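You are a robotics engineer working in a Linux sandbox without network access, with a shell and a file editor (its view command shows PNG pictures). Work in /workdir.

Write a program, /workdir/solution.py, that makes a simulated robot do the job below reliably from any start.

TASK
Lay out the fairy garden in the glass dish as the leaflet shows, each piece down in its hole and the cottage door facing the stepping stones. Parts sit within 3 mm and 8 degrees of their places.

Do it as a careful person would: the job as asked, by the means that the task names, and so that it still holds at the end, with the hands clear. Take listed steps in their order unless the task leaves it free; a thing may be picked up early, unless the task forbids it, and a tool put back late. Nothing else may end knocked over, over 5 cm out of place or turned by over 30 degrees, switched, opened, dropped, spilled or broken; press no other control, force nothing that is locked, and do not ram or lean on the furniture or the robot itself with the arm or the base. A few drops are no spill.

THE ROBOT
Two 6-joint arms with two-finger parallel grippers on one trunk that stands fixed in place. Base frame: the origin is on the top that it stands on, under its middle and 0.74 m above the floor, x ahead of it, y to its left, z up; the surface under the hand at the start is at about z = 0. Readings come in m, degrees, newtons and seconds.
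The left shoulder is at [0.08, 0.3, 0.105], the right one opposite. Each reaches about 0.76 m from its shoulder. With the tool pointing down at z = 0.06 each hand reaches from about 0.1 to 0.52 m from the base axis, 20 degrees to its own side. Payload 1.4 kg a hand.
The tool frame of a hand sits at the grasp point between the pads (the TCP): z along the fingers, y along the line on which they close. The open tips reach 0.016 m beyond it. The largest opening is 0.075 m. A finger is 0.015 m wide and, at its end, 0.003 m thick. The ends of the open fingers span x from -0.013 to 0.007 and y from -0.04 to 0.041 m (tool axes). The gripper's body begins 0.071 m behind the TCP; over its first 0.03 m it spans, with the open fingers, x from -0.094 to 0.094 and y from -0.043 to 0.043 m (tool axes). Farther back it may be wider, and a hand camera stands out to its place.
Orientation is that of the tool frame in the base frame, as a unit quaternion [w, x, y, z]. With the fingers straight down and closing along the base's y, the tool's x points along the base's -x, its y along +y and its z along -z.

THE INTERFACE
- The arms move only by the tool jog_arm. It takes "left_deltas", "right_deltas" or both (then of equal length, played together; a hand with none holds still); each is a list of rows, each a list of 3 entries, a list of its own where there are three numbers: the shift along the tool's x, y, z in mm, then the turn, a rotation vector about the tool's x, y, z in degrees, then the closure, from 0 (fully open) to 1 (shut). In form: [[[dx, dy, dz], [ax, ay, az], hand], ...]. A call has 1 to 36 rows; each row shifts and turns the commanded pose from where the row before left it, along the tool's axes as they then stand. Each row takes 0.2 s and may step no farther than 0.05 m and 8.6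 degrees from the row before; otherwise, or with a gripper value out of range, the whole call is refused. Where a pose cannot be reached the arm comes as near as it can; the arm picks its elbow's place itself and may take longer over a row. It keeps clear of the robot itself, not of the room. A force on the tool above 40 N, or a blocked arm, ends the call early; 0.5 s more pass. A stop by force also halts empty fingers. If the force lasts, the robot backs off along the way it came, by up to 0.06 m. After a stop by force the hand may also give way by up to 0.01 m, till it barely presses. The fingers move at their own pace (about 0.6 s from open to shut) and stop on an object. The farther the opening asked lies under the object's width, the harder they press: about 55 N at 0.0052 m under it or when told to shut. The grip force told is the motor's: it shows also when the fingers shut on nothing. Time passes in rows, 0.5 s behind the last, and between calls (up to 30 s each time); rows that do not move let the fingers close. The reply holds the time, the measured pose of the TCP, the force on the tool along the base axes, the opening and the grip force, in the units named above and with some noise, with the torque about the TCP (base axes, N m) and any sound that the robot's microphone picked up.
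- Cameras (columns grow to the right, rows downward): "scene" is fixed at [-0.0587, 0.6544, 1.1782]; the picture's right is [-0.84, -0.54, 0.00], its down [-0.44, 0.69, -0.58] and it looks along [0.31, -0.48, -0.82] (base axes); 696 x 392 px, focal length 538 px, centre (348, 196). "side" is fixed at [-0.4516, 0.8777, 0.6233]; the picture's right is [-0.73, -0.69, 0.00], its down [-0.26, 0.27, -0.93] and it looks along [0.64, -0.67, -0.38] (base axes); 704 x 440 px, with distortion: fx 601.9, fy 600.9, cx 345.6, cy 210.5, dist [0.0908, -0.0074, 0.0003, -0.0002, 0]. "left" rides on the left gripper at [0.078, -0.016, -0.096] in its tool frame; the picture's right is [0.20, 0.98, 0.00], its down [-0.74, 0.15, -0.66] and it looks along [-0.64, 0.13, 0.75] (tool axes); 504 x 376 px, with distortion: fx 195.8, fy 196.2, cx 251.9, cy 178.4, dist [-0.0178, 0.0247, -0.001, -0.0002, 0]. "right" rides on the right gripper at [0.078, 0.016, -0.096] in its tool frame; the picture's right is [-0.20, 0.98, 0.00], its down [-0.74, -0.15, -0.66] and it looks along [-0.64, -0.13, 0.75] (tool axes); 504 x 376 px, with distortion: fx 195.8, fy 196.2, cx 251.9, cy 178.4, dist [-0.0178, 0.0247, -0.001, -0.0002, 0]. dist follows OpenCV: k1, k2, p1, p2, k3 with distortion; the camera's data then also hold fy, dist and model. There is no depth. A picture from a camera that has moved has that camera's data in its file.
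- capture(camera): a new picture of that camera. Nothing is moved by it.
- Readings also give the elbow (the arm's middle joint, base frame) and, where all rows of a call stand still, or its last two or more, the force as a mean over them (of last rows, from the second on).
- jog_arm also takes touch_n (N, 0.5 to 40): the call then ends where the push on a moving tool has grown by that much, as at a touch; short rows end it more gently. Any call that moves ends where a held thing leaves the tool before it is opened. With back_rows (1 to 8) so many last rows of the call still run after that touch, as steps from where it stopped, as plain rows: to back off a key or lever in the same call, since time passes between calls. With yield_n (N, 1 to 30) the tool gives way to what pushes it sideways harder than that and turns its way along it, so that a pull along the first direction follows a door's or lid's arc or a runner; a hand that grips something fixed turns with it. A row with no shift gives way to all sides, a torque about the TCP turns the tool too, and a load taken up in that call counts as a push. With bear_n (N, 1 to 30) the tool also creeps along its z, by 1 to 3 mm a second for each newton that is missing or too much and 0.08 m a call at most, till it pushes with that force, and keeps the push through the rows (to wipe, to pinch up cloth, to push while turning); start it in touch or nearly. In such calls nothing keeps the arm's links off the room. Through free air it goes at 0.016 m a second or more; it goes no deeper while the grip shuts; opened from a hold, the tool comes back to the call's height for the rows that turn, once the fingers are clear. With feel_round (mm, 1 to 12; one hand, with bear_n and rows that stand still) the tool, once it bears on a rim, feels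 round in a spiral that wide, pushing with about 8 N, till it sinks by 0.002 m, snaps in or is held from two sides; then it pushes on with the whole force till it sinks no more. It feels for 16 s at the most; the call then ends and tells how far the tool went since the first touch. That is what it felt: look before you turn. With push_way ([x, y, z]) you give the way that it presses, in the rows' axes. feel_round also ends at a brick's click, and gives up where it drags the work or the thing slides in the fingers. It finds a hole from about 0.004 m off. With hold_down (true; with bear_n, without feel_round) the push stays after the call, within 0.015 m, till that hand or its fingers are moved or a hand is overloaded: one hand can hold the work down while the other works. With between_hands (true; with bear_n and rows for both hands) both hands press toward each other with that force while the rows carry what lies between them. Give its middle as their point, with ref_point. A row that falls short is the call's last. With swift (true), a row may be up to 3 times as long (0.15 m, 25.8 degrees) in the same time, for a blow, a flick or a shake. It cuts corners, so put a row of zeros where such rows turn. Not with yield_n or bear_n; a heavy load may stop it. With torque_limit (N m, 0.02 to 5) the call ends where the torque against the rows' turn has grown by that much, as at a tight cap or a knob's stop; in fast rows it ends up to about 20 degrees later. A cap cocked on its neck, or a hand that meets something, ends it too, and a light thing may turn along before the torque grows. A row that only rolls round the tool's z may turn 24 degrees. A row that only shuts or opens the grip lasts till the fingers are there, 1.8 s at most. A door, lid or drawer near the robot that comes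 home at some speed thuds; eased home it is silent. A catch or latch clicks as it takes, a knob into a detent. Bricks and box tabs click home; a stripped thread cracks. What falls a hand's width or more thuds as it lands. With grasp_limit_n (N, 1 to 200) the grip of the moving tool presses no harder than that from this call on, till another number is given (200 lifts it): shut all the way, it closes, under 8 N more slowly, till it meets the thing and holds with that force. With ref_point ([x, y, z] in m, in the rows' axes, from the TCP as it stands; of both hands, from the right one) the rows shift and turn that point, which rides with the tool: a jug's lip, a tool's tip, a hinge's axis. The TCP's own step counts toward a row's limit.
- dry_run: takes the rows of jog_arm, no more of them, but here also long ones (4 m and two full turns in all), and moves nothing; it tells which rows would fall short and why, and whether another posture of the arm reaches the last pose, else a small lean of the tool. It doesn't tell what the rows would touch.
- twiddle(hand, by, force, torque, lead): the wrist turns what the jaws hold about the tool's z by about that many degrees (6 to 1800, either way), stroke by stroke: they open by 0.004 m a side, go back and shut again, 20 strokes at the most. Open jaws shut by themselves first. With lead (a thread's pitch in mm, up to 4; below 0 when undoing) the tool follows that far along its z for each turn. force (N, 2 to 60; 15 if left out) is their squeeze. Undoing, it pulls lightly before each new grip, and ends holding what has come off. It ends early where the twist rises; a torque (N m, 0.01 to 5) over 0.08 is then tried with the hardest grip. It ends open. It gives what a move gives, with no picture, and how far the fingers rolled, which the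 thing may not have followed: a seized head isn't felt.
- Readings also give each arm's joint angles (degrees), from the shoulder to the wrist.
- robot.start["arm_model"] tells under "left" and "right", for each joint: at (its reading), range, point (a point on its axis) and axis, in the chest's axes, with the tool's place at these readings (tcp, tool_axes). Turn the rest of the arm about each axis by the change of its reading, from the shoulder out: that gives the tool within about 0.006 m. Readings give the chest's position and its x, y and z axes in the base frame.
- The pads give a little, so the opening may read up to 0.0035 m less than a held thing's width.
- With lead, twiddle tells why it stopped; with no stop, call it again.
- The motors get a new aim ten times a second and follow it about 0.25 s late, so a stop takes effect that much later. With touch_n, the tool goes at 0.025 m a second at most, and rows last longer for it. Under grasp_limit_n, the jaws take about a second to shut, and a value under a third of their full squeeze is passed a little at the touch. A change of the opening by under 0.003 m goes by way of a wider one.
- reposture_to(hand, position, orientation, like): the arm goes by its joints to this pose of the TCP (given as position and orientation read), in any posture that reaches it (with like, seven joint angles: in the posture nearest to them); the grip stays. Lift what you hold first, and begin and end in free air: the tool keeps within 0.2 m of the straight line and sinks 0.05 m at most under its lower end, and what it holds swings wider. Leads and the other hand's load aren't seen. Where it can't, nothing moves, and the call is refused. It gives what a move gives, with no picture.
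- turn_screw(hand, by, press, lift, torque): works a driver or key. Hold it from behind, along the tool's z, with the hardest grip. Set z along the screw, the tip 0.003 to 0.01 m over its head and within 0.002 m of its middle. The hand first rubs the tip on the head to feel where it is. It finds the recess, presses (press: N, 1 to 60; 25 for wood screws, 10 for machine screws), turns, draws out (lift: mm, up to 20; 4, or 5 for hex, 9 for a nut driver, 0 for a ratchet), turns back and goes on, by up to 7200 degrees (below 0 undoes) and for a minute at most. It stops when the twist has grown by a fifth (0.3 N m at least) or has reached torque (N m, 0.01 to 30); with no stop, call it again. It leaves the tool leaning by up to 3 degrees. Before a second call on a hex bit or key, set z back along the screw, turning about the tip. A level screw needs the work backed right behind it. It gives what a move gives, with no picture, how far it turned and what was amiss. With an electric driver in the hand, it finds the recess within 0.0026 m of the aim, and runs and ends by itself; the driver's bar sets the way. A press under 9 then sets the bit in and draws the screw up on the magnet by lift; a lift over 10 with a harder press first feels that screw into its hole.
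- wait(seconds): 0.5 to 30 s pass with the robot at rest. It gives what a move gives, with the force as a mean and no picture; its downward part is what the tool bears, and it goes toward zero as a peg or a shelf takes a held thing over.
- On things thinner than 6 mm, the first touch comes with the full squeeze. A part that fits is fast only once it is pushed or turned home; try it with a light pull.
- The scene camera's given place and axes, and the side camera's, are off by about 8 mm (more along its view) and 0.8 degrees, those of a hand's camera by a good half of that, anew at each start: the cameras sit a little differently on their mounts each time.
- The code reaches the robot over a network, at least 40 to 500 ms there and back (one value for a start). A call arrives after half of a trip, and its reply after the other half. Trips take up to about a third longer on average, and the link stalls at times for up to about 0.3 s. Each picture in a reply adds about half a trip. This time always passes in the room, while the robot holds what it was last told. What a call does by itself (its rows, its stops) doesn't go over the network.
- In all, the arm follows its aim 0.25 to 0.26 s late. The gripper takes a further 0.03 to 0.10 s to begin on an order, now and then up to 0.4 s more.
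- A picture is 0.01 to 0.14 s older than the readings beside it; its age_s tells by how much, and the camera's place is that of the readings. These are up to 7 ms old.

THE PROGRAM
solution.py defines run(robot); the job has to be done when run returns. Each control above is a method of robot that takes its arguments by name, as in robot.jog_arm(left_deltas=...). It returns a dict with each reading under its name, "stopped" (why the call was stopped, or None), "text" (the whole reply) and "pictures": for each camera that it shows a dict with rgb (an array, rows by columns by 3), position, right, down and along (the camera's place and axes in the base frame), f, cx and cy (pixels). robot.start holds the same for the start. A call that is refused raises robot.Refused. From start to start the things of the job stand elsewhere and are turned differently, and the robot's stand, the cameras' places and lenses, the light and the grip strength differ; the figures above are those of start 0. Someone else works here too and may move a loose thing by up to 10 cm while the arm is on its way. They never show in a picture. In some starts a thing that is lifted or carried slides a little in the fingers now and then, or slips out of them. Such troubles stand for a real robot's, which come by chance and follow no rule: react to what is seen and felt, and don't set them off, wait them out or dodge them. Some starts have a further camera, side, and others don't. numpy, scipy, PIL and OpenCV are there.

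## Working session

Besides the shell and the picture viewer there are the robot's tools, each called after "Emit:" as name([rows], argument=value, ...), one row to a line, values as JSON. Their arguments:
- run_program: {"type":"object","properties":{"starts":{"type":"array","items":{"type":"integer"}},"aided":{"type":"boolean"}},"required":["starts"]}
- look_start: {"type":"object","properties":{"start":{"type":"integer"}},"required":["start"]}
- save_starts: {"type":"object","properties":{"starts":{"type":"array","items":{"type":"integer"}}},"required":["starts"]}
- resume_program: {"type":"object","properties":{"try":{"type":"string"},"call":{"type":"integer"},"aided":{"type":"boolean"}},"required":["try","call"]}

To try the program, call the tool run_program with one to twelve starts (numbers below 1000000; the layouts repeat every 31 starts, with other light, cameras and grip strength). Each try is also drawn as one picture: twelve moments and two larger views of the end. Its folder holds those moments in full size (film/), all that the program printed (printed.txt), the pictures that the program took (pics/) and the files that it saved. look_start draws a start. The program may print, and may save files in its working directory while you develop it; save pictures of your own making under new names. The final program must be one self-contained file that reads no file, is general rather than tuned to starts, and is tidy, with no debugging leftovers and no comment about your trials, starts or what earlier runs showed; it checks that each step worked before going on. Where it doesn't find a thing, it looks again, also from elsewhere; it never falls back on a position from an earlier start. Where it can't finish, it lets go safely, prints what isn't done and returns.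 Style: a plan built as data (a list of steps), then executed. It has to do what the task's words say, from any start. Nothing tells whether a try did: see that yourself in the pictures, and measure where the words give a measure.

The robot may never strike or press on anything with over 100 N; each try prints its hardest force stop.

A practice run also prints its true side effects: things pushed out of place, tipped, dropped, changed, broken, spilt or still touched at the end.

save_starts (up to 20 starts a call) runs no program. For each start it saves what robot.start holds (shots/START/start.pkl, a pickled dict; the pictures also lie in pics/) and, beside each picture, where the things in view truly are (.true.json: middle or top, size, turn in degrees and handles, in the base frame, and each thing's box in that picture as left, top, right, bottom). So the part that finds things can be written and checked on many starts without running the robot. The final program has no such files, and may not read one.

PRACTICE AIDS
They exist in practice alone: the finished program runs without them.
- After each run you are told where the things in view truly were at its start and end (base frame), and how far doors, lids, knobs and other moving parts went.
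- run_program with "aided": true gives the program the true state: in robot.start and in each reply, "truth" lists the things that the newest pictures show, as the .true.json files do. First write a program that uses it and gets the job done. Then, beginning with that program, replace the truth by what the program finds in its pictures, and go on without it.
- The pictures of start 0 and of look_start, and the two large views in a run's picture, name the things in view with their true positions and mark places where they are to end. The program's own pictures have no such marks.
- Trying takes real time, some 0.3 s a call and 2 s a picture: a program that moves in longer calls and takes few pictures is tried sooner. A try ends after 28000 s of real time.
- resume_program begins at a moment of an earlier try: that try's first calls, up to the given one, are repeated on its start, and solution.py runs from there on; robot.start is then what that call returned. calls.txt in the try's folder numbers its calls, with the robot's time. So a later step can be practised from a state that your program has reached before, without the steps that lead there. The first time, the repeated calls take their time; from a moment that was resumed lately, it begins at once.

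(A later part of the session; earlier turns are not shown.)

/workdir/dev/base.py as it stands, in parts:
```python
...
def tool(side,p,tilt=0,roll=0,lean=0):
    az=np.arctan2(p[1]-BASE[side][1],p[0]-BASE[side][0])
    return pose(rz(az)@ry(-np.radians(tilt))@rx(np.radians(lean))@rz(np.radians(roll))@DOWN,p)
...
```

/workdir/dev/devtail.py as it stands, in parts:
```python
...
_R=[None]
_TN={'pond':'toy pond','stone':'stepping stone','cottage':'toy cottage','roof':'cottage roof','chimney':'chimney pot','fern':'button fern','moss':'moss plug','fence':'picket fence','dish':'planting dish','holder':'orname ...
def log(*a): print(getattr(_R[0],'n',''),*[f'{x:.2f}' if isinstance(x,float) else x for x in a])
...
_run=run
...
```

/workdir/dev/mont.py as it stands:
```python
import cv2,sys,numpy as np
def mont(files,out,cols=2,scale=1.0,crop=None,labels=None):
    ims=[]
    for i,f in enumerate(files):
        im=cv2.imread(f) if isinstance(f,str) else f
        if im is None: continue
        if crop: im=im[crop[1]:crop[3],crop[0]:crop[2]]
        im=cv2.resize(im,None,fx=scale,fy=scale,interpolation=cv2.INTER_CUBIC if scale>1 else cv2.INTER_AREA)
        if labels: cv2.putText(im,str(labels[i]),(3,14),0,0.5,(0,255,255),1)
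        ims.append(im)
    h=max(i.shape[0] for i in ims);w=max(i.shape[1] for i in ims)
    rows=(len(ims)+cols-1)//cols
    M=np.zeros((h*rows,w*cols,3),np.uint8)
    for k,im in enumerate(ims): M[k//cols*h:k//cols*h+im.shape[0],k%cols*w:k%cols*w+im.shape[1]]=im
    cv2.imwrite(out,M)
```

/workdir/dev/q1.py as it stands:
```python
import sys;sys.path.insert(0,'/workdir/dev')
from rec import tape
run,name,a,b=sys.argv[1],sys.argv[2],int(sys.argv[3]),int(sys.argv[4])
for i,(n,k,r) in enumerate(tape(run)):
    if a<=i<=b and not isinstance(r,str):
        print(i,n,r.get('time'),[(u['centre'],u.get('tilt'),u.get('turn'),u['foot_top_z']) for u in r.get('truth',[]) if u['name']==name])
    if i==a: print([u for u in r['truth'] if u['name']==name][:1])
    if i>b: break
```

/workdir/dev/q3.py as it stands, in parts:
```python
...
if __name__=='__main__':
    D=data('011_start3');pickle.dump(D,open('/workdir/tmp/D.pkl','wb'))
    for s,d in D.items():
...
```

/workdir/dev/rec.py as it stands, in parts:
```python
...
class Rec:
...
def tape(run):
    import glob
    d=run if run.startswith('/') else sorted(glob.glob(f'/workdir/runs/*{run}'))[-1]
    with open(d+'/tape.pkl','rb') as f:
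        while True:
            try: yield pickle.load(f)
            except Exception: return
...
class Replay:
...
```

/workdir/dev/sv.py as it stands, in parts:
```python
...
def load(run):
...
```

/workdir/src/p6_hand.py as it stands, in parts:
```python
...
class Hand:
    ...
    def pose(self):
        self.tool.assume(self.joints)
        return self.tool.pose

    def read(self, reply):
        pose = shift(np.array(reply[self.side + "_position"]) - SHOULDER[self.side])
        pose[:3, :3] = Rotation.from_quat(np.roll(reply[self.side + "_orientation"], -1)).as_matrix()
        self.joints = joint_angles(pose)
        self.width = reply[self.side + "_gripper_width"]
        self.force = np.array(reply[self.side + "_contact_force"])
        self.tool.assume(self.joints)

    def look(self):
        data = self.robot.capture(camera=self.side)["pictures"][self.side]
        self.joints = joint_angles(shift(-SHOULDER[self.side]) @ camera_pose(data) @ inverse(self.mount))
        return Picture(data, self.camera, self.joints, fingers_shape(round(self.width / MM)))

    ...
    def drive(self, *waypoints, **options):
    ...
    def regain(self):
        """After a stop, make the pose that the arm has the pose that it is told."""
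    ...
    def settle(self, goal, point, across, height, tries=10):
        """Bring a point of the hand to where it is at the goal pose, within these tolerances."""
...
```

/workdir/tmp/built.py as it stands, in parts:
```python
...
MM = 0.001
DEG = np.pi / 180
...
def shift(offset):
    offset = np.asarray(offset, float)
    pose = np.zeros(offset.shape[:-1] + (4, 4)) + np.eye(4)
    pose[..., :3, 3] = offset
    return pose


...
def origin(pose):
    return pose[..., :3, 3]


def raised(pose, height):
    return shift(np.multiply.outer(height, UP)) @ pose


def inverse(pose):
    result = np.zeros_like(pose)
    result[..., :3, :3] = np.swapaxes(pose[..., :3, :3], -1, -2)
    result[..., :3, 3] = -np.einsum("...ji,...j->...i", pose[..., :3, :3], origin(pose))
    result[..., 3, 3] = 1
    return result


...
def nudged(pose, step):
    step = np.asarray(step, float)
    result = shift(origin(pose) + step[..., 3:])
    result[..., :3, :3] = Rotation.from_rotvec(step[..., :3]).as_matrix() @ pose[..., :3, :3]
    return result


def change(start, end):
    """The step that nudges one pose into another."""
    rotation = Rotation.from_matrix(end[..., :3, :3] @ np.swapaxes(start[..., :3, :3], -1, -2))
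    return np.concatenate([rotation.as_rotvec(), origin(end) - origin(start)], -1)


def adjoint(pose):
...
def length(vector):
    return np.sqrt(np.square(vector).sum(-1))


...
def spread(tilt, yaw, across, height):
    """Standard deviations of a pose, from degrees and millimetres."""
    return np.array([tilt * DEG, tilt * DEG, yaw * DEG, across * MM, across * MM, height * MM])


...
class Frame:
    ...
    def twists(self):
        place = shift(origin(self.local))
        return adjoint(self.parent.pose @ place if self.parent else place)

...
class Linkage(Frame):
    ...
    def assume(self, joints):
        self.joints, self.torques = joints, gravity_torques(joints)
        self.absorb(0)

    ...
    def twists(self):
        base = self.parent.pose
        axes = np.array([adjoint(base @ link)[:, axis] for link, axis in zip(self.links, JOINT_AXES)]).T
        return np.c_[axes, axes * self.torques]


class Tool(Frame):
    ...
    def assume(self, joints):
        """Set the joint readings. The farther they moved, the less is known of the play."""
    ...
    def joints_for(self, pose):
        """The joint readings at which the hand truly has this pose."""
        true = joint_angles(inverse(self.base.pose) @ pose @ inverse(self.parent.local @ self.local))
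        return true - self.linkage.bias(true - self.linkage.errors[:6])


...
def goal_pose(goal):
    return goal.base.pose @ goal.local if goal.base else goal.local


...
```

```bash
cd /workdir; cat > dev/ck.py <<'E'
import sys,types,pickle,os,io,contextlib;sys.path.insert(0,'/workdir/dev')
from rec import *
def checkpoint(run,call):
    """namespace, gardener and locals of the innermost gardener method at that call"""
    m=types.ModuleType('used');sys.modules['used']=m
    exec(compile(open(f'/workdir/runs/{run}/used.py').read(),'used','exec'),m.__dict__)
    f=f'/workdir/tmp/ck_{run}_{call}.pkl'
    if not os.path.exists(f):
        R=Replay(run,call);m._R[0]=R
        try:
            with contextlib.redirect_stdout(io.StringIO()): m._run(R)
        except End as e:
            assert str(e)=='stop',e
            tb=e.__traceback__;L={}
            while tb:
                if type(tb.tb_frame.f_locals.get('self')).__name__=='Gardener': L.update({k:v for k,v in tb.tb_frame.f_locals.items() if k in('self','hand','piece','goal','route')})
                tb=tb.tb_next
        g=L['self'];g.robot=None
        for h in g.hands: h.robot=None
        pickle.dump(L,open(f,'wb'))
    return m,pickle.load(open(f,'rb'))
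def live(m,L,robot):
    R=Rec(robot);m._R[0]=R;L['self'].robot=R
    for h in L['self'].hands: h.robot=R
    sys.stdout=open('out.txt','w',buffering=1)
    return R
if __name__=='__main__':
    for c in sys.argv[2:]: checkpoint(sys.argv[1],int(c))
E
(python dev/ck.py 011_start3 121 & python dev/ck.py 011_start3 218; wait); ls -la tmp/ck*
cat > solution.py <<'E'
import sys;sys.path.insert(0,'/workdir/dev')
from ck import *
import numpy as np,traceback
def run(robot):
    m,L=checkpoint('011_start3',121);R=live(m,L,robot);globals().update({k:v for k,v in m.__dict__.items() if k not in('run',) and not k.startswith('__')})
    hand,piece,goal=L['hand'],L['piece'],L['goal']
    def target(dx,dy,h): return shift(np.array([dx,dy,h-2])*MM)@raised(goal_pose(goal),goal.depth)@inverse(piece.local)
    def show(t):
        miss=change(target(0,0,0)@piece.local,hand.pose@piece.local)/spread(1,1,1,1)
        u=min([u for u in R.truth if u['name']=='stepping stone'],key=lambda u:length(piece.centre-u['centre']))
        print(R.n,R.last['time'],t,miss,u['centre'],u['tilt'],u['foot_top_z'][0],hand.force,(hand.aim-hand.joints)/DEG)
    try:
      for dx,dy in ((2.5,0),(0,3),(-3,-2),(0,-3),(4,2)):
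        hand.settle(target(dx,dy,3),origin(piece.local),1*MM,1.5*MM);show('hover')
        r=R.jog_arm(left_deltas=[[[0,0,0],[0,0,0],1.0]]*4,bear_n=8,feel_round=5);hand.read(r)
        print([l for l in r['text'].split('\n') if not l.startswith(('right','chest','left_'))],r['stopped']);show('felt')
        r=R.jog_arm(left_deltas=[[[0,0,-6],[0,0,0],1.0]]*5);hand.read(r);show('up')
        hand.regain();show('regain')
    except Exception: traceback.print_exc(file=sys.stdout)
E
```

```text
-rw-r--r-- 1 agent agent 1516323 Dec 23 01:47 tmp/ck_011_start3_121.pkl
-rw-r--r-- 1 agent agent 1509820 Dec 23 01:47 tmp/ck_011_start3_218.pkl
```

Emit:
resume_program(try="011_start3", call=121, aided=true)

```text
start 3: the program ran to its end; ended at 276 s after 39 calls; force stops 0; side effects: fg stone0 is still touched; picture: runs/012_start3/film.png
truly, at the start (base frame, m): planting dish middle [0.281, -0.006, 0.028], turned -83.0 degrees; stepping stone middle [0.433, 0.028, 0.008], turned 109.0 degrees; stepping stone middle [0.497, 0.37, 0.008], turned 116.0 degrees; toy pond middle [0.454, 0.275, 0.008], turned -31.0 degrees; moss plug middle [0.155, 0.318, 0.018], turned -53.0 degrees; toy cottage middle [0.298, -0.304, 0.021], turned 180.0 degrees; button fern middle [0.347, 0.222, 0.041], turned -125.0 degrees; button fern middle [0.253, 0.394, 0.041], turned -24.0 degrees; red toadstool middle [0.452, -0.063, 0.023], turned 110.0 degrees; red toadstool middle [0.268, -0.24, 0.023], turned 176.0 degrees; yellow toadstool middle [0.47, -0.409, 0.023], turned -132.0 degrees; picket fence middle [0.405, -0.33, 0.03], turned 0.0 degrees; picket fence middle [0.405, -0.365, 0.03], turned 0.0 degrees; cottage roof middle [0.2, -0.421, 0.021], turned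 89.0 degrees; chimney pot middle [0.304, -0.192, 0.01], turned 34.0 degrees; ornament holder middle [0.405, -0.28, 0.01], turned -90.0 degrees
truly, at the end (base frame, m): planting dish middle [0.281, -0.006, 0.028], turned -83.0 degrees; stepping stone middle [0.282, -0.02, 0.062], turned -11.0 degrees; stepping stone middle [0.497, 0.37, 0.008], turned 116.0 degrees; toy pond middle [0.265, -0.086, 0.052], turned 160.0 degrees; moss plug middle [0.155, 0.318, 0.018], turned -53.0 degrees; toy cottage middle [0.298, -0.304, 0.021], turned 180.0 degrees; button fern middle [0.347, 0.222, 0.041], turned -125.0 degrees; button fern middle [0.253, 0.394, 0.041], turned -24.0 degrees; red toadstool middle [0.452, -0.063, 0.023], turned 110.0 degrees; red toadstool middle [0.268, -0.24, 0.023], turned 176.0 degrees; yellow toadstool middle [0.47, -0.409, 0.023], turned -132.0 degrees; picket fence middle [0.405, -0.33, 0.03], turned 0.0 degrees; picket fence middle [0.405, -0.365, 0.03], turned 0.0 degrees; cottage roof middle [0.2, -0.421, 0.021], turned 89.0 degrees; chimney pot middle [0.304, -0.192, 0.01], turned 34.0 degrees; glass tube middle [0.395, -0.497, 0.066], turned -90.0 degrees
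```

```bash
cd /workdir; cat runs/012*/out.txt
```

```text
2   settle 2 [ 0.5  0.3 -0.8] [ 0.7  1.1 -0.5]
2 158.2 hover [-0.7 -1.1  0.5  2.0 -0.3  3.8] [0.282, -0.011, 0.061] 1 0.053 [ 2.0 -2.6  1.2] [-0.3 -0.6  0.3 -0.5 -0.7  0.2]
['time: 175.9', "left joints allow a turn about the tool's z of: [120.0, -120.0]", 'the left tool went since the first touch: [0.0, -0.0004, 0.0002]'] None
3 175.9 felt [ 0.1 -1.1 -0.0  1.4 -1.9 -3.7] [0.282, -0.011, 0.056] 1 0.048 [ 1.8  0.5 13.5] [ 0.2 -1.7  0.2  0.1 -0.3  0.1]
4 177.5 up [-0.2 -1.8 -0.3  2.6 -5.9  0.5] [0.283, -0.015, 0.059] 1 0.051 [-2.2  5.2 -1.8] [ 0.6 -1.9  1.6 -0.5  0.1  0.2]
5 178.3 regain [-0.3 -1.9 -0.2  3.2 -5.0  1.2] [0.283, -0.015, 0.059] 1 0.051 [ 2.8 -3.0  0.7] [-0.1  0.2 -0.2  0.1  0.1  0.0]
8   settle 3 [ 0.2 -0.2  1.4] [-0.9  0.5  0.2]
8 180.6 hover [ 0.9 -0.5 -0.2 -0.2  3.2  1.6] [0.279, -0.008, 0.059] 2 0.051 [ 0.5 -2.2 -0.4] [ 0.3 -0.3 -0.5  0.0  0.3  0.2]
['time: 198.4', "left joints allow a turn about the tool's z of: [120.0, -110.0]", 'the left tool went since the first touch: [0.0001, -0.0004, 0.0003]'] None
9 198.4 felt [ 1.2 -1.7 -0.3 -0.8 -2.1 -3.2] [0.28, -0.01, 0.056] 3 0.048 [ 3.8 -0.4 12.6] [ 1.3 -1.0 -0.5  1.0  1.5  1.2]
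10 199.9 up [  0.7  -1.6  -0.6  -5.0 -10.2   1.8] [0.276, -0.02, 0.06] 2 0.052 [-1.8  3.6 -1.5] [ 2.2 -1.7  1.9 -0.3  1.1  1.9]
11 200.7 regain [  0.7  -1.7  -0.6  -4.2 -10.0   2.3] [0.276, -0.02, 0.06] 2 0.052 [ 1.3 -2.2  1.1] [-0.1  0.0  0.0  0.0  0.1 -0.1]
19   settle 8 [-0.7  0.2 -0.9] [ 0.8 -0.5 -0.2]
19 206.9 hover [-0.8  0.5  0.2 -2.3 -2.2  3.9] [0.277, -0.013, 0.061] 2 0.053 [ 0.9 -1.9 -0.1] [ 0.1 -0.9 -0.4  0.4  0.3  0.3]
['time: 224.7', "left joints allow a turn about the tool's z of: [120.0, -120.0]", 'the left tool went since the first touch: [0.0005, -0.0009, -0.0001]'] None
20 224.7 felt [-1.1  0.0  0.2 -4.2 -5.1 -2.1] [0.277, -0.013, 0.057] 1 0.05 [ 2.4  1.3 12.5] [ 0.7 -0.7 -1.9  2.3  0.5  0.8]
21 226.2 up [ -2.0  -0.5  -0.2  -1.4 -13.1   3.0] [0.28, -0.023, 0.061] 1 0.053 [-2.7  4.5 -1.9] [ 1.0 -1.5  0.7  1.5  0.5  0.7]
22 227.0 regain [ -2.1  -0.7  -0.1  -0.4 -12.9   3.8] [0.28, -0.023, 0.062] 1 0.054 [-1.3  1.7 -0.4] [-0.1  0.1  0.0  0.1  0.1  0.0]
28   settle 6 [ 0.4 -0.5  0.3] [-0.2  0.6  0.0]
28 231.9 hover [ 0.2 -0.6 -0.0 -0.4 -2.5  2.7] [0.279, -0.014, 0.061] 1 0.053 [-0.9  1.6  0.4] [ 0.2  0.6  0.4 -0.4  0.4  0.3]
['time: 249.2', "left joints allow a turn about the tool's z of: [120.0, -110.0]", 'the left tool went since the first touch: [-0.0001, -0.0007, 0.0]'] None
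29 249.2 felt [ 0.2 -1.3 -0.0 -1.9 -5.8 -1.6] [0.279, -0.014, 0.058] 1 0.05 [ 2.3 -1.2 12.7] [ 0.9  0.4 -0.3  0.8  1.0  0.9]
30 250.8 up [-0.1 -1.4 -0.3 -4.6 -9.2  7.0] [0.277, -0.019, 0.065] 1 0.057 [-2.1  4.9 -2.0] [ 1.4  0.5  1.6 -0.9  0.9  1.2]
31 251.6 regain [-0.1 -1.7 -0.3 -3.6 -8.7  7.5] [0.277, -0.019, 0.065] 1 0.058 [-1.3  0.3 -0.4] [-0.1  0.1 -0.1  0.1  0.2 -0.1]
36   settle 5 [-0.0  1.0  0.9] [0.2 0.1 0.2]
36 255.6 hover [-0.2 -0.1 -0.2  4.0  1.0  2.1] [0.283, -0.01, 0.06] 1 0.052 [ 0.6 -1.0  0.2] [ 0.4  0.2 -0.3 -0.2  0.3  0.2]
['time: 273.2', "left joints allow a turn about the tool's z of: [120.0, -120.0]", 'the left tool went since the first touch: [0.0001, -0.0005, -0.0002]'] None
37 273.2 felt [-0.1 -1.7 -0.3  3.7 -4.2 -1.9] [0.285, -0.012, 0.057] 1 0.05 [ 2.8 -1.0 12.6] [ 1.4  0.1 -0.8  1.3  1.7  1.1]
38 274.8 up [ -0.8  -1.4  -0.5   1.0 -10.2   4.1] [0.282, -0.02, 0.062] 1 0.055 [-4.2  5.2 -2.2] [ 1.9 -0.3  1.3 -0.0  1.0  1.4]
39 275.6 regain [ -0.9  -1.8  -0.6   2.2 -10.3   4.2] [0.282, -0.02, 0.062] 1 0.054 [ 0.2 -0.2 -0.2] [-0.0  0.1 -0.1  0.2  0.3 -0.0]
```

```bash
cd /workdir; cat > solution.py <<'E'
import sys;sys.path.insert(0,'/workdir/dev')
from ck import *
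import numpy as np,traceback
def run(robot):
    m,L=checkpoint('011_start3',121 if robot.start.get('left_gripper_width',1)<0.07 or 'left' in robot.start.get('pictures',{}) and 'right' not in robot.start['pictures'] else 218);R=live(m,L,robot);globals().update({k:v for k,v in m.__dict__.items() if k not in('run',) and not k.startswith('__')})
    hand,piece,goal=L['hand'],L['piece'],L['goal']
    def target(dx,dy,h): return shift(np.array([dx,dy,h-2])*MM)@raised(goal_pose(goal),goal.depth)
    def show(t):
        miss=change(target(0,0,0),hand.pose@piece.local)/spread(1,1,1,1)
        u=min([u for u in R.truth if u['name']==_TN[piece.name]],key=lambda u:length(piece.centre-u['centre']))
        print(R.n,R.last['time'],t,miss,u['centre'],u['tilt'],u['foot_top_z'][0],hand.force,(hand.aim-hand.joints)/DEG)
    def run_up(q,k=1):
        hand.tool.assume(hand.joints)
        tw=(adjoint(shift(-origin(piece.pose)))@hand.tool.linkage.twists())[2:5,:6]
        arm=np.array([1.2,-1.8,-2])*DEG*k
        return np.r_[arm,np.linalg.solve(tw[:,3:],-tw[:,:3]@arm)]
    def peck(P,rows,k=1):
        q=hand.tool.joints_for(P@inverse(piece.local));ex=run_up(q,k)
        hand.drive(q+ex,q+ex,*np.linspace(q+ex,q,rows+1)[1:])
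    try:
      print(run_up(hand.joints)/DEG)
      for rows in (2,5):
        for i in range(6):
            peck(target(0,0,3),rows);show(f'free {rows}')
      c=np.zeros(6)
      for i in range(8):
            peck(nudged(target(0,0,3),c),3);show(f'learn');c+=0.7*change(hand.pose@piece.local,target(0,0,3))*(0,0,1,1,1,1)
      for dx,dy in ((0,0),(0,0),(1,0),(2,0),(3,0),(-1,0),(-2,0),(-3,0),(0,1),(0,2),(0,3),(0,-1),(0,-2),(0,-3)):
            peck(nudged(target(dx,dy,3),c),3);show(f'hover {dx} {dy}')
            hand.drive(hand.aim+hand.tool.joints_for(raised(hand.pose,-8*MM))-hand.joints);show('     down')
            hand.drive(hand.aim+hand.tool.joints_for(raised(hand.pose,16*MM))-hand.joints)
    except Exception: traceback.print_exc(file=sys.stdout)
E
```

```text
(no output)
```

Emit:
resume_program(try="011_start3", call=121, aided=true)

```text
start 3: the program ran to its end; ended at 233 s after 62 calls; force stops 0; side effects: fg stone0 is still touched; picture: runs/013_start3/film.png
truly, at the start (base frame, m): planting dish middle [0.281, -0.006, 0.028], turned -83.0 degrees; stepping stone middle [0.433, 0.028, 0.008], turned 109.0 degrees; stepping stone middle [0.497, 0.37, 0.008], turned 116.0 degrees; toy pond middle [0.454, 0.275, 0.008], turned -31.0 degrees; moss plug middle [0.155, 0.318, 0.018], turned -53.0 degrees; toy cottage middle [0.298, -0.304, 0.021], turned 180.0 degrees; button fern middle [0.347, 0.222, 0.041], turned -125.0 degrees; button fern middle [0.253, 0.394, 0.041], turned -24.0 degrees; red toadstool middle [0.452, -0.063, 0.023], turned 110.0 degrees; red toadstool middle [0.268, -0.24, 0.023], turned 176.0 degrees; yellow toadstool middle [0.47, -0.409, 0.023], turned -132.0 degrees; picket fence middle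 [0.405, -0.33, 0.03], turned 0.0 degrees; picket fence middle [0.405, -0.365, 0.03], turned 0.0 degrees; cottage roof middle [0.2, -0.421, 0.021], turned 89.0 degrees; chimney pot middle [0.304, -0.192, 0.01], turned 34.0 degrees; ornament holder middle [0.405, -0.28, 0.01], turned -90.0 degrees
truly, at the end (base frame, m): planting dish middle [0.281, -0.006, 0.028], turned -83.0 degrees; stepping stone middle [0.28, -0.013, 0.064], turned -10.0 degrees; stepping stone middle [0.497, 0.37, 0.008], turned 116.0 degrees; toy pond middle [0.265, -0.086, 0.052], turned 160.0 degrees; moss plug middle [0.155, 0.318, 0.018], turned -53.0 degrees; toy cottage middle [0.298, -0.304, 0.021], turned 180.0 degrees; button fern middle [0.347, 0.222, 0.041], turned -125.0 degrees; button fern middle [0.253, 0.394, 0.041], turned -24.0 degrees; red toadstool middle [0.452, -0.063, 0.023], turned 110.0 degrees; red toadstool middle [0.268, -0.24, 0.023], turned 176.0 degrees; yellow toadstool middle [0.47, -0.409, 0.023], turned -132.0 degrees; picket fence middle [0.405, -0.33, 0.03], turned 0.0 degrees; picket fence middle [0.405, -0.365, 0.03], turned 0.0 degrees; cottage roof middle [0.2, -0.421, 0.021], turned 89.0 degrees; chimney pot middle [0.304, -0.192, 0.01], turned 34.0 degrees; glass tube middle [0.395, -0.497, 0.066], turned -90.0 degrees
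```

```bash
cd /workdir; cat runs/013*/out.txt
```

```text
[ 1.2 -1.8 -2.0  2.4  2.6  1.2]
1 157.9 free 2 [-0.9 -0.0 -0.0  1.6  0.3 10.1] [0.282, -0.009, 0.068] 1 0.06 [ 1.9 -3.0  1.6] [-0.4  0.8  0.5 -0.5 -0.5 -0.5]
2 159.2 free 2 [-0.8  0.3 -0.2  0.8  1.0  8.5] [0.281, -0.009, 0.067] 2 0.059 [-2.7  4.6 -0.5] [-0.5  0.7  0.2 -0.4 -0.7 -0.6]
3 160.6 free 2 [-0.5  0.1  0.1  0.7  1.1  8.9] [0.281, -0.009, 0.067] 2 0.059 [-0.6  2.2 -0.1] [-0.4  0.6  0.5 -0.7 -0.4 -0.2]
4 162.1 free 2 [-0.7  0.2  0.1  0.0  0.5  8.5] [0.28, -0.01, 0.067] 2 0.059 [-2.0  1.2 -0.1] [-0.3  0.7  0.3 -0.5 -0.6 -0.2]
5 163.4 free 2 [-0.9  0.2 -0.0  0.9  0.0  8.6] [0.281, -0.009, 0.067] 2 0.059 [ 0.5 -1.0  2.2] [-0.4  0.6  0.4 -0.4 -0.6 -0.4]
6 164.8 free 2 [-0.8  0.3 -0.2  0.6  0.6  9.1] [0.281, -0.009, 0.067] 2 0.059 [ 0.8 -1.4  0.2] [-0.4  0.7  0.4 -0.6 -0.7 -0.6]
7 166.8 free 5 [-0.6  0.3 -0.0  0.8  0.5 10.9] [0.281, -0.009, 0.069] 2 0.061 [0.0 1.1 0.7] [-0.4  0.4  1.2 -1.3 -0.6 -0.4]
8 168.8 free 5 [-0.9  0.5 -0.2  0.2 -0.5  9.8] [0.281, -0.01, 0.068] 2 0.06 [ 0.1 -0.7  1.9] [-0.4  0.4  0.9 -0.9 -0.9 -0.6]
9 170.8 free 5 [-0.8  0.4 -0.0  1.4 -0.2  9.7] [0.282, -0.01, 0.068] 2 0.06 [ 0.1 -0.1  1.4] [-0.5  0.3  1.1 -1.0 -0.8 -0.5]
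10 172.7 free 5 [-1.0  0.4 -0.0  1.5 -0.7  9.9] [0.282, -0.01, 0.068] 2 0.06 [0.1 0.3 0.8] [-0.5  0.4  1.0 -0.8 -0.9 -0.6]
11 174.7 free 5 [-0.6  0.2 -0.2  1.1 -0.0  9.6] [0.281, -0.01, 0.068] 2 0.06 [0.4 0.5 0.9] [-0.3  0.3  1.0 -0.9 -0.5 -0.6]
12 176.7 free 5 [-0.7  0.3  0.1  1.7 -0.0  9.2] [0.282, -0.01, 0.067] 2 0.059 [1.2 1.9 0.8] [-0.5  0.3  1.0 -0.8 -0.6 -0.4]
13 178.3 learn [-0.6  0.1 -0.1  2.1  0.4  9.6] [0.282, -0.009, 0.068] 2 0.06 [ 0.7 -0.7  1.1] [-0.4  0.4  1.0 -0.9 -0.4 -0.5]
14 179.8 learn [-0.7  0.6 -0.2 -0.0  0.8  3.0] [0.28, -0.009, 0.061] 2 0.053 [ 1.2 -1.2  2.1] [-0.6  0.3  0.5 -0.7 -0.9 -0.9]
15 181.4 learn [-0.9  0.2  0.2 -0.0 -0.6  4.9] [0.28, -0.01, 0.063] 2 0.055 [1.1 0.0 0.9] [-0.5  0.6  0.6 -0.6 -0.6 -0.4]
16 183.0 learn [-0.7  0.1 -0.0 -0.1 -1.6  5.2] [0.28, -0.011, 0.064] 2 0.056 [-0.1  1.1  0.4] [-0.3  0.3  1.5 -1.2 -0.5 -0.4]
17 184.6 learn [-0.6  0.5 -0.0 -1.2  0.3  0.0] [0.279, -0.01, 0.058] 2 0.05 [-1.3  2.7 -1.1] [-0.3  0.2  0.8 -0.8 -0.8 -0.4]
18 186.1 learn [-0.6  0.3  0.1  0.2  0.4  4.5] [0.281, -0.01, 0.063] 2 0.055 [ 0.2 -0.8  0.2] [-0.3  0.3  1.1 -1.1 -0.5 -0.3]
19 187.7 learn [-0.7  0.1  0.0  0.6 -0.3  3.1] [0.281, -0.01, 0.061] 2 0.053 [ 2.0 -2.4  1.6] [-0.3  0.4  1.0 -0.8 -0.4 -0.3]
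20 189.3 learn [-0.6  0.3 -0.2  0.2 -0.1  3.3] [0.281, -0.01, 0.061] 2 0.053 [ 1.0 -0.9  2.0] [-0.4  0.2  1.3 -1.2 -0.6 -0.5]
21 190.8 hover 0 0 [-0.7  0.2  0.1  0.1 -0.3  2.4] [0.281, -0.01, 0.061] 2 0.053 [ 0.7 -0.7  0.9] [-0.4  0.3  1.0 -0.8 -0.6 -0.4]
22 191.6      down [-0.7  0.2  0.1  0.1 -0.2 -2.2] [0.28, -0.01, 0.056] 2 0.048 [ 2.4 -2.2  8.0] [-0.4  0.4  1.7 -1.6 -0.6 -0.4]
24 193.9 hover 0 0 [-0.4  0.2 -0.1 -0.5  0.4  0.7] [0.28, -0.01, 0.059] 2 0.051 [-0.6  2.4  0.1] [-0.3  0.2  0.7 -0.7 -0.4 -0.4]
25 194.7      down [-0.8  0.0 -0.1 -0.2 -0.1 -2.3] [0.28, -0.01, 0.056] 1 0.048 [ 2.4 -3.1  7.1] [-0.3  0.6  1.2 -1.2 -0.5 -0.4]
27 197.1 hover 1 0 [-0.9 -0.0 -0.1  1.2 -0.4  2.7] [0.281, -0.01, 0.061] 1 0.053 [ 1.8 -1.4  2.1] [-0.3  0.6  0.7 -0.5 -0.4 -0.4]
28 197.8      down [-0.8 -0.1 -0.1  0.4  0.3 -2.5] [0.281, -0.009, 0.056] 1 0.048 [ 3.7 -3.0  6.5] [-0.2  0.8  0.9 -1.0 -0.3 -0.4]
30 200.2 hover 2 0 [-0.9  0.4 -0.0  0.9 -0.7  4.2] [0.281, -0.01, 0.062] 2 0.054 [ 3.2 -2.7  1.7] [-0.3  0.5  1.1 -1.0 -0.8 -0.4]
31 200.9      down [-0.9  0.4 -0.0  0.9 -1.0 -2.3] [0.281, -0.011, 0.056] 2 0.048 [ 1.7 -2.4  5.4] [-0.3  0.5  1.5 -1.4 -0.8 -0.4]
33 203.3 hover 3 0 [-0.8  0.3  0.1  1.8 -0.1  3.0] [0.282, -0.01, 0.061] 2 0.053 [ 1.8 -1.7  1.9] [-0.3  0.6  0.7 -0.8 -0.7 -0.3]
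34 204.1      down [-0.9  0.2  0.1  1.6 -0.8 -2.1] [0.282, -0.01, 0.056] 2 0.048 [ 2.9 -2.5  4.3] [-0.2  0.6  1.3 -1.3 -0.7 -0.2]
36 206.4 hover -1 0 [-0.5  0.5 -0.0 -0.8  1.4  0.5] [0.28, -0.009, 0.058] 2 0.05 [ 1.0 -1.5  0.8] [-0.5  0.2  0.6 -0.7 -0.7 -0.7]
37 207.2      down [-0.7  0.3 -0.0 -0.3  0.5 -2.3] [0.28, -0.009, 0.056] 2 0.048 [ 0.9 -0.2  4.7] [-0.5  0.4  1.5 -1.5 -0.6 -0.6]
39 209.5 hover -2 0 [-0.4  0.6  0.2 -3.4  1.0  1.7] [0.277, -0.009, 0.059] 2 0.051 [1.5 0.0 0.5] [-0.3  0.2  0.8 -1.1 -0.7 -0.2]
40 210.3      down [-0.6  0.3  0.2 -3.0  0.0 -0.9] [0.277, -0.01, 0.057] 2 0.049 [ 2.8 -4.8  6.8] [-0.3  0.5  1.8 -1.9 -0.6 -0.2]
42 212.7 hover -3 0 [-0.4  0.7 -0.0 -4.5  1.1 -0.4] [0.276, -0.009, 0.057] 2 0.049 [ 3.2 -3.0  4.2] [-0.4  0.2  0.4 -0.7 -0.8 -0.5]
43 213.4      down [-0.6  0.7 -0.0 -4.6  0.8 -0.8] [0.276, -0.009, 0.057] 2 0.049 [ 3.9 -5.2  7.9] [-0.4  0.5  1.8 -2.1 -0.9 -0.5]
45 215.8 hover 0 1 [-0.9 -0.1  0.0  0.4  1.1  4.7] [0.281, -0.009, 0.063] 1 0.055 [ 1.6 -0.4  1.4] [-0.4  0.7  1.0 -0.9 -0.4 -0.4]
46 216.6      down [-0.9 -0.1  0.0  0.2  0.7 -2.4] [0.28, -0.009, 0.056] 1 0.048 [ 0.9 -1.9  4.1] [-0.3  0.6  1.3 -1.1 -0.4 -0.4]
48 218.9 hover 0 2 [-0.5  0.5 -0.0 -1.5  2.4  1.9] [0.279, -0.008, 0.06] 2 0.052 [-0.6  2.7 -0.7] [-0.3  0.2  0.9 -1.0 -0.7 -0.4]
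49 219.7      down [-0.9  0.2 -0.0 -0.3  0.2 -2.3] [0.28, -0.009, 0.056] 2 0.048 [ 1.6 -1.6  4.3] [-0.2  0.3  1.8 -1.5 -0.6 -0.4]
51 222.1 hover 0 3 [-0.1  0.6 -0.0 -2.9  3.6 -0.6] [0.278, -0.007, 0.057] 2 0.049 [-1.0  1.9  1.4] [-0.1  0.1  0.5 -0.8 -0.6 -0.2]
52 222.8      down [-0.5  0.3 -0.0 -2.9  3.0 -0.9] [0.277, -0.007, 0.057] 2 0.049 [ 3.9 -4.6  7.4] [-0.0  0.7  1.4 -1.8 -0.5 -0.2]
54 225.2 hover 0 -1 [-0.8  0.0  0.0 -0.7 -0.4  5.1] [0.279, -0.01, 0.063] 1 0.056 [ 0.8 -0.2  2.3] [-0.3  0.8  0.8 -1.0 -0.5 -0.3]
55 225.9      down [-0.6 -0.2  0.1 -0.6 -0.3 -2.5] [0.28, -0.01, 0.056] 1 0.048 [ 2.0 -0.3  3.1] [-0.2  0.8  0.9 -1.1 -0.2 -0.2]
57 228.3 hover 0 -2 [-0.8  0.0 -0.2 -1.1 -2.5  4.1] [0.279, -0.013, 0.062] 1 0.054 [-0.4  1.2  0.5] [-0.1  0.6  0.9 -0.8 -0.5 -0.4]
58 229.1      down [-0.7  0.1 -0.2 -1.5 -2.0 -1.2] [0.279, -0.012, 0.057] 2 0.049 [ 1.8 -1.9  5.2] [-0.2  0.7  1.3 -1.5 -0.5 -0.5]
60 231.4 hover 0 -3 [-0.6  0.1  0.1 -0.7 -2.7  4.5] [0.28, -0.012, 0.063] 1 0.055 [ 1.4 -0.6  1.8] [-0.3  0.6  1.0 -1.1 -0.4 -0.2]
61 232.2      down [-0.6  0.1  0.1 -1.0 -2.0 -1.4] [0.279, -0.012, 0.057] 2 0.049 [0.3 0.1 5.2] [-0.3  0.8  1.2 -1.4 -0.4 -0.3]
```

```bash
cd /workdir; awk '($1>=526&&$1<=534)||($1>=581&&$1<=588)||($1>=622&&$1<=634)||($1>=676&&$1<=685)' runs/011_start3/out.txt | cut -c1-110; python dev/q1.py 011_start3 "moss plug" 628 635; python dev/q1.py 011_start3 "button fern" 531 535|cut -c1-120;  python dev/q1.py 011_start3 "stepping stone" 174 184|cut -c1-150; python dev/q1.py 011_start3 "cottage roof" 266 280; python dev/q1.py 011_start3 "chimney pot" 330 340
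```

```text
526     [-0.4 -0.2  0.2  1.2 -2.2 -8.4] h -9.6 tips 6.7 pressed 3.6 [1.5 0.1 1.4] [-0.2  0.5  0.9 -0.3  0.1 -0
527     [-0.4 -0.2  0.2  1.5 -2.2 -6.8] h -11.2 tips 5.1 pressed 4.0 [1.1 0.0 1.4] [-0.2  0.6  0.9 -0.3  0.1 -
528     [-0.4 -0.2  0.2  1.2 -2.4 -4.1] h -13.9 tips 2.4 pressed 3.4 [ 1.4 -1.2  1.4] [-0.2  0.5  0.9 -0.2  0.
529     [-0.4 -0.2  0.2  1.3 -2.2 -3.0] h -15.0 tips 1.3 pressed 4.3 [1.4 0.7 3.6] [-0.2  0.6  1.0 -0.4  0.1 -
530     [-0.4 -0.2  0.2  1.3 -2.2 -3.0] h -15.0 tips 1.3 pressed 6.3 [1.2 0.4 4.7] [-0.2  0.7  1.4 -0.8  0.1 -
531     [-0.4 -0.2  0.2  1.3 -2.1 -2.8] h -15.2 tips 1.1 pressed 8.0 [0.8 0.7 5.8] [-0.2  0.8  1.7 -1.2  0.1 -
532     [-0.4 -0.2  0.2  1.2 -2.1 -2.7] h -15.3 tips 1.0 pressed 10.0 [ 1.6 -0.1  7.1] [-0.2  0.8  2.1 -1.6  0
533     [-0.3 -0.1  0.2  1.2 -2.2 -2.6] h -15.4 tips 0.9 pressed 11.8 [ 3.2 -0.1  8.6] [-0.2  1.0  2.3 -1.9  0
581     [-0.4 -0.6 -0.0 -0.1  0.1 -8.2] h -9.8 tips 5.6 pressed 6.3 [ 3.0 -3.3  0.8] [-0.1 -0.6  0.6  0.0  0.5
582     [-0.5 -0.5 -0.0  0.1  0.4 -5.0] h -13.0 tips 2.4 pressed 5.1 [ 3.8 -2.9 -0.1] [-0.1 -0.7  0.6  0.2  0.
583     [-0.4 -0.6 -0.0  0.2  0.7 -4.9] h -13.1 tips 2.4 pressed 7.1 [ 5.9 -7.2  3.5] [-0.1 -0.7  1.0 -0.2  0.
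584     [-0.4 -0.5 -0.0 -0.0  0.4 -4.7] h -13.3 tips 2.2 pressed 8.8 [ 2.9 -5.1  3.2] [-0.1 -0.6  1.2 -0.4  0.
585     [-0.2 -0.3 -0.0 -0.3  0.4 -4.5] h -13.5 tips 1.9 pressed 10.6 [ 4.4 -6.4  5.0] [-0.1 -0.2  1.0 -0.3  0
586     [-0.1 -0.3  0.0  0.0  0.5 -4.4] h -13.6 tips 1.8 pressed 12.5 [ 3.4 -4.6  5.3] [-0.1 -0.2  1.5 -0.6  0
587     [ 0.1 -0.2  0.0 -0.1  0.4 -4.2] h -13.8 tips 1.6 pressed 14.3 [ 4.0 -5.5  6.2] [-0.1  0.1  1.3 -0.5  0
622     [ -0.2  -0.4   0.3   1.0  -0.1 -13.0] h -1.0 tips 8.4 pressed 0.0 [ 2.0 -3.0  1.1] [-0.3  0.4  0.3 -0.
623     [ -0.4  -0.2   0.4   0.7  -0.3 -13.1] h -0.9 tips 8.5 pressed 0.1 [ 0.9 -1.4 -0.4] [-0.2  0.3  0.4 -0.
624     [ -0.3  -0.2   0.4  -0.2  -0.8 -13.3] h -0.7 tips 8.7 pressed 0.3 [-0.3 -1.2  0.0] [-0.4  0.4  0.4 -0.
625     [ -0.0  -0.4   0.3   0.7   0.7 -12.6] h -1.4 tips 8.0 pressed 0.0 [ 0.6  1.4 -0.2] [-0.3  0.3  0.4 -0.
626     [ -0.2  -0.2   0.4   0.2   0.2 -12.0] h -2.0 tips 7.4 pressed 0.0 [ 0.2 -0.9  0.6] [-0.3  0.3  0.3 -0.
627     [ -0.1  -0.2   0.4   0.0   0.4 -10.9] h -3.1 tips 6.3 pressed 0.9 [ 1.4 -1.0  1.2] [-0.3  0.4  0.4 -0.
628     [-0.1 -0.2  0.4  0.2  0.2 -9.0] h -5.0 tips 4.4 pressed 1.0 [ 1.2 -0.2  1.0] [-0.3  0.5  0.3 -0.3 -0.3
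629     [-0.0 -0.1  0.5  0.6 -0.2 -6.7] h -7.3 tips 2.1 pressed 0.7 [ 1.1 -0.8  1.7] [-0.2  0.6  0.0 -0.1 -0.3
630     [ 0.1 -0.0  0.5  0.4  0.0 -6.2] h -7.8 tips 1.5 pressed 2.1 [ 1.1 -0.4  3.9] [-0.2  0.8  0.2 -0.3 -0.2
631     [ 0.1  0.0  0.5  0.4  0.3 -6.2] h -7.8 tips 1.6 pressed 4.2 [ 0.6 -1.9  3.6] [-0.2  0.8  0.6 -0.8 -0.2
632     [ 0.1 -0.0  0.5  0.2  0.3 -6.0] h -8.0 tips 1.4 pressed 6.0 [ 0.2 -1.9  5.5] [-0.2  0.9  1.0 -1.2 -0.2
633     [ 0.1  0.0  0.1 -0.7 -0.1 -5.6] h -8.4 tips 1.0 pressed 7.5 [ 0.4 -2.7  8.0] [-0.4  0.9  1.3 -1.5 -0.2
676     [-0.1 -0.0 -0.2 -0.4  0.4 -8.6] h -1.4 tips 19.4 pressed 0.0 [0.6 0.9 0.0] [-0.0  0.5 -0.3  0.5  0.2  
677     [-0.1 -0.2 -0.2  0.1  0.6 -8.2] h -1.8 tips 19.0 pressed 0.6 [ 0.2  0.4 -0.4] [-0.0  0.5 -0.2  0.3 -0.
678     [-0.1 -0.2 -0.2  0.0  0.8 -7.1] h -2.9 tips 17.9 pressed 1.5 [1.9 4.5 1.3] [ 0.0  0.6 -0.1  0.1 -0.3  
679     [-0.1 -0.2 -0.2  0.6  0.8 -4.8] h -5.2 tips 15.6 pressed 1.2 [-0.4  0.5  1.2] [-0.1  0.6 -0.2  0.2 -0.
680     [-0.1 -0.2 -0.2  0.6  1.0 -3.3] h -6.7 tips 14.1 pressed 1.7 [1.0 0.8 0.6] [-0.1  0.6 -0.2  0.2 -0.3  
681     [-0.1 -0.2 -0.3  1.1  0.6 -1.6] h -8.4 tips 12.3 pressed 2.0 [0.6 1.7 0.7] [-0.1  0.6 -0.0  0.1 -0.3  
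682     [-0.1 -0.3 -0.2  0.2  1.0  0.3] h -10.3 tips 10.5 pressed 2.1 [0.0 1.2 0.9] [ 0.1  0.7 -0.1  0.1 -0.1 
683     [-0.1 -0.3 -0.2  0.3  1.0  0.4] h -10.4 tips 10.4 pressed 4.0 [1.0 4.9 4.7] [ 0.0  0.7  0.3 -0.3 -0.1 
684     [-0.1 -0.3 -0.2  0.8  1.0  0.4] h -10.4 tips 10.3 pressed 6.0 [1.7 4.2 6.1] [-0.0  0.8  0.6 -0.7 -0.2 
628 jog_arm 589.5 [([0.244, 0.087, 0.067], 0, None, [0.049, 0.085])]
[{'name': 'moss plug', 'centre': [0.244, 0.087, 0.067], 'size': [0.036, 0.036, 0.036], 'yaw': 154.0, 'tilt': 0, 'foot_top_z': [0.049, 0.085]}]
629 jog_arm 590.3 [([0.243, 0.087, 0.064], 0, None, [0.046, 0.082])]
630 jog_arm 591.0 [([0.243, 0.087, 0.064], 0, None, [0.046, 0.082])]
631 jog_arm 591.8 [([0.243, 0.087, 0.064], 0, None, [0.046, 0.082])]
632 jog_arm 592.6 [([0.243, 0.087, 0.064], 0, None, [0.046, 0.082])]
633 jog_arm 593.4 [([0.243, 0.087, 0.064], 0, None, [0.046, 0.082])]
634 jog_arm 594.1 [([0.243, 0.087, 0.064], 0, None, [0.046, 0.082])]
635 jog_arm 595.4 [([0.243, 0.087, 0.058], 0, None, [0.04, 0.076])]
531 jog_arm 505.4 [([0.32, 0.094, 0.077], 0, None, [0.037, 0.118]), ([0.253, 0.394, 0.041], 0, None, [0.0, 0.081])]
[{'name': 'button fern', 'centre': [0.32, 0.094, 0.077], 'size': [0.042, 0.04, 0.081], 'yaw': -72.0, 'tilt': 0, 'foot_to
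532 jog_arm 506.2 [([0.32, 0.094, 0.077], 0, None, [0.037, 0.118]), ([0.253, 0.394, 0.041], 0, None, [0.0, 0.081])]
533 jog_arm 507.0 [([0.32, 0.094, 0.077], 0, None, [0.037, 0.118]), ([0.253, 0.394, 0.041], 0, None, [0.0, 0.081])]
534 jog_arm 507.9 [([0.32, 0.094, 0.077], 0, None, [0.037, 0.118]), ([0.253, 0.394, 0.041], 0, None, [0.0, 0.081])]
535 jog_arm 508.8 [([0.321, 0.095, 0.075], 0, None, [0.034, 0.115]), ([0.253, 0.394, 0.041], 0, None, [0.0, 0.081])]
174 jog_arm 202.0 [([0.28, -0.008, 0.055], 22, None, [0.042, 0.068]), ([0.238, -0.007, 0.058], 1, None, [0.051, 0.066])]
[{'name': 'stepping stone', 'centre': [0.28, -0.008, 0.055], 'size': [0.024, 0.024, 0.015], 'yaw': -8.0, 'tilt': 22, 'foot_top_z': [0.042, 0.068]}]
175 jog_arm 202.8 [([0.28, -0.008, 0.055], 22, None, [0.042, 0.068]), ([0.237, -0.006, 0.057], 1, None, [0.05, 0.065])]
176 jog_arm 203.5 [([0.28, -0.008, 0.055], 22, None, [0.042, 0.068]), ([0.237, -0.006, 0.057], 1, None, [0.05, 0.065])]
177 jog_arm 204.3 [([0.28, -0.008, 0.055], 22, None, [0.042, 0.068]), ([0.237, -0.006, 0.057], 1, None, [0.05, 0.065])]
178 jog_arm 205.1 [([0.28, -0.008, 0.055], 22, None, [0.042, 0.068]), ([0.237, -0.006, 0.057], 1, None, [0.05, 0.065])]
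179 jog_arm 205.8 [([0.28, -0.008, 0.055], 22, None, [0.042, 0.068]), ([0.237, -0.006, 0.057], 1, None, [0.05, 0.065])]
180 jog_arm 206.6 [([0.28, -0.008, 0.055], 22, None, [0.042, 0.068]), ([0.237, -0.006, 0.057], 1, None, [0.05, 0.065])]
181 jog_arm 207.4 [([0.28, -0.008, 0.055], 22, None, [0.042, 0.068]), ([0.237, -0.006, 0.057], 1, None, [0.05, 0.065])]
182 jog_arm 208.2 [([0.28, -0.008, 0.055], 22, None, [0.042, 0.068]), ([0.237, -0.006, 0.057], 1, None, [0.05, 0.065])]
183 jog_arm 208.9 [([0.28, -0.008, 0.055], 22, None, [0.042, 0.068]), ([0.237, -0.006, 0.057], 1, None, [0.05, 0.065])]
184 jog_arm 210.2 [([0.28, -0.008, 0.055], 22, None, [0.042, 0.068]), ([0.242, -0.008, 0.052], 0, None, [0.044, 0.059])]
266 jog_arm 283.5 [([0.331, 0.004, 0.111], 2, None, [0.089, 0.133])]
[{'name': 'cottage roof', 'centre': [0.331, 0.004, 0.111], 'size': [0.052, 0.044, 0.042], 'yaw': 97.0, 'tilt': 2, 'foot_top_z': [0.089, 0.133]}]
267 jog_arm 284.2 [([0.331, 0.004, 0.11], 2, None, [0.089, 0.132])]
268 jog_arm 285.0 [([0.331, 0.005, 0.108], 2, None, [0.086, 0.13])]
269 jog_arm 285.8 [([0.331, 0.004, 0.104], 2, None, [0.082, 0.126])]
270 jog_arm 286.5 [([0.331, 0.004, 0.104], 2, None, [0.082, 0.126])]
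271 jog_arm 287.3 [([0.331, 0.004, 0.104], 2, None, [0.082, 0.126])]
272 jog_arm 288.1 [([0.331, 0.004, 0.104], 2, None, [0.082, 0.126])]
273 jog_arm 288.9 [([0.331, 0.004, 0.104], 1, None, [0.082, 0.126])]
274 jog_arm 289.6 [([0.331, 0.004, 0.104], 1, None, [0.082, 0.126])]
275 jog_arm 290.4 [([0.331, 0.004, 0.104], 1, None, [0.082, 0.126])]
276 jog_arm 291.2 [([0.331, 0.004, 0.104], 1, None, [0.082, 0.126])]
277 jog_arm 291.9 [([0.33, 0.004, 0.104], 1, None, [0.082, 0.126])]
278 jog_arm 292.7 [([0.33, 0.004, 0.104], 1, None, [0.083, 0.126])]
279 jog_arm 293.7 [([0.33, 0.007, 0.1], 11, None, [0.075, 0.126])]
280 jog_arm 294.9 [([0.33, 0.007, 0.1], 11, None, [0.075, 0.126])]
330 jog_arm 331.6 [([0.33, 0.009, 0.131], 8, None, [0.12, 0.142])]
[{'name': 'chimney pot', 'centre': [0.33, 0.009, 0.131], 'size': [0.014, 0.014, 0.02], 'yaw': 75.0, 'tilt': 8, 'foot_top_z': [0.12, 0.142]}]
331 capture None [([0.33, 0.009, 0.131], 8, None, [0.12, 0.142])]
332 jog_arm 332.6 [([0.33, 0.009, 0.131], 8, None, [0.12, 0.142])]
333 jog_arm 333.4 [([0.33, 0.009, 0.131], 8, None, [0.12, 0.142])]
334 jog_arm 334.1 [([0.33, 0.009, 0.131], 8, None, [0.12, 0.142])]
335 capture None [([0.33, 0.009, 0.131], 8, None, [0.12, 0.142])]
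336 jog_arm 335.1 [([0.33, 0.009, 0.131], 7, None, [0.12, 0.142])]
337 jog_arm 335.8 [([0.33, 0.009, 0.131], 7, None, [0.12, 0.142])]
338 jog_arm 337.1 [([0.328, -0.002, 0.118], 79, None, [0.107, 0.128])]
339 jog_arm 338.5 [([0.328, -0.002, 0.118], 79, None, [0.107, 0.128])]
340 capture None [([0.328, -0.002, 0.118], 79, None, [0.107, 0.128])]
```

```bash
cd /workdir; cat > dev/q4.py <<'E'
import sys;sys.path.insert(0,'/workdir/dev')
from rec import tape
from mont import mont
import numpy as np
run=sys.argv[1];want=list(map(int,sys.argv[2].split(',')));crop=tuple(map(int,sys.argv[3].split(','))) if len(sys.argv)>3 else None;sc=float(sys.argv[4]) if len(sys.argv)>4 else 1
ims=[];lab=[]
for i,(n,k,r) in enumerate(tape(run)):
    if i in want and not isinstance(r,str):
        for c,p in r.get('pictures',{}).items():
            im=np.ascontiguousarray(p['rgb'][...,::-1]);ims.append(im[::-1,::-1].copy() if c in('left','right') else im);lab.append(i)
    if i>max(want): break
mont(ims,'/workdir/tmp/a.png',int(sys.argv[5]) if len(sys.argv)>5 else 3,sc,crop,lab)
E
python dev/q4.py 011_start3 114,121,141,186,243,281 150,90,350,250 2.2
```

```text
(no output)
```

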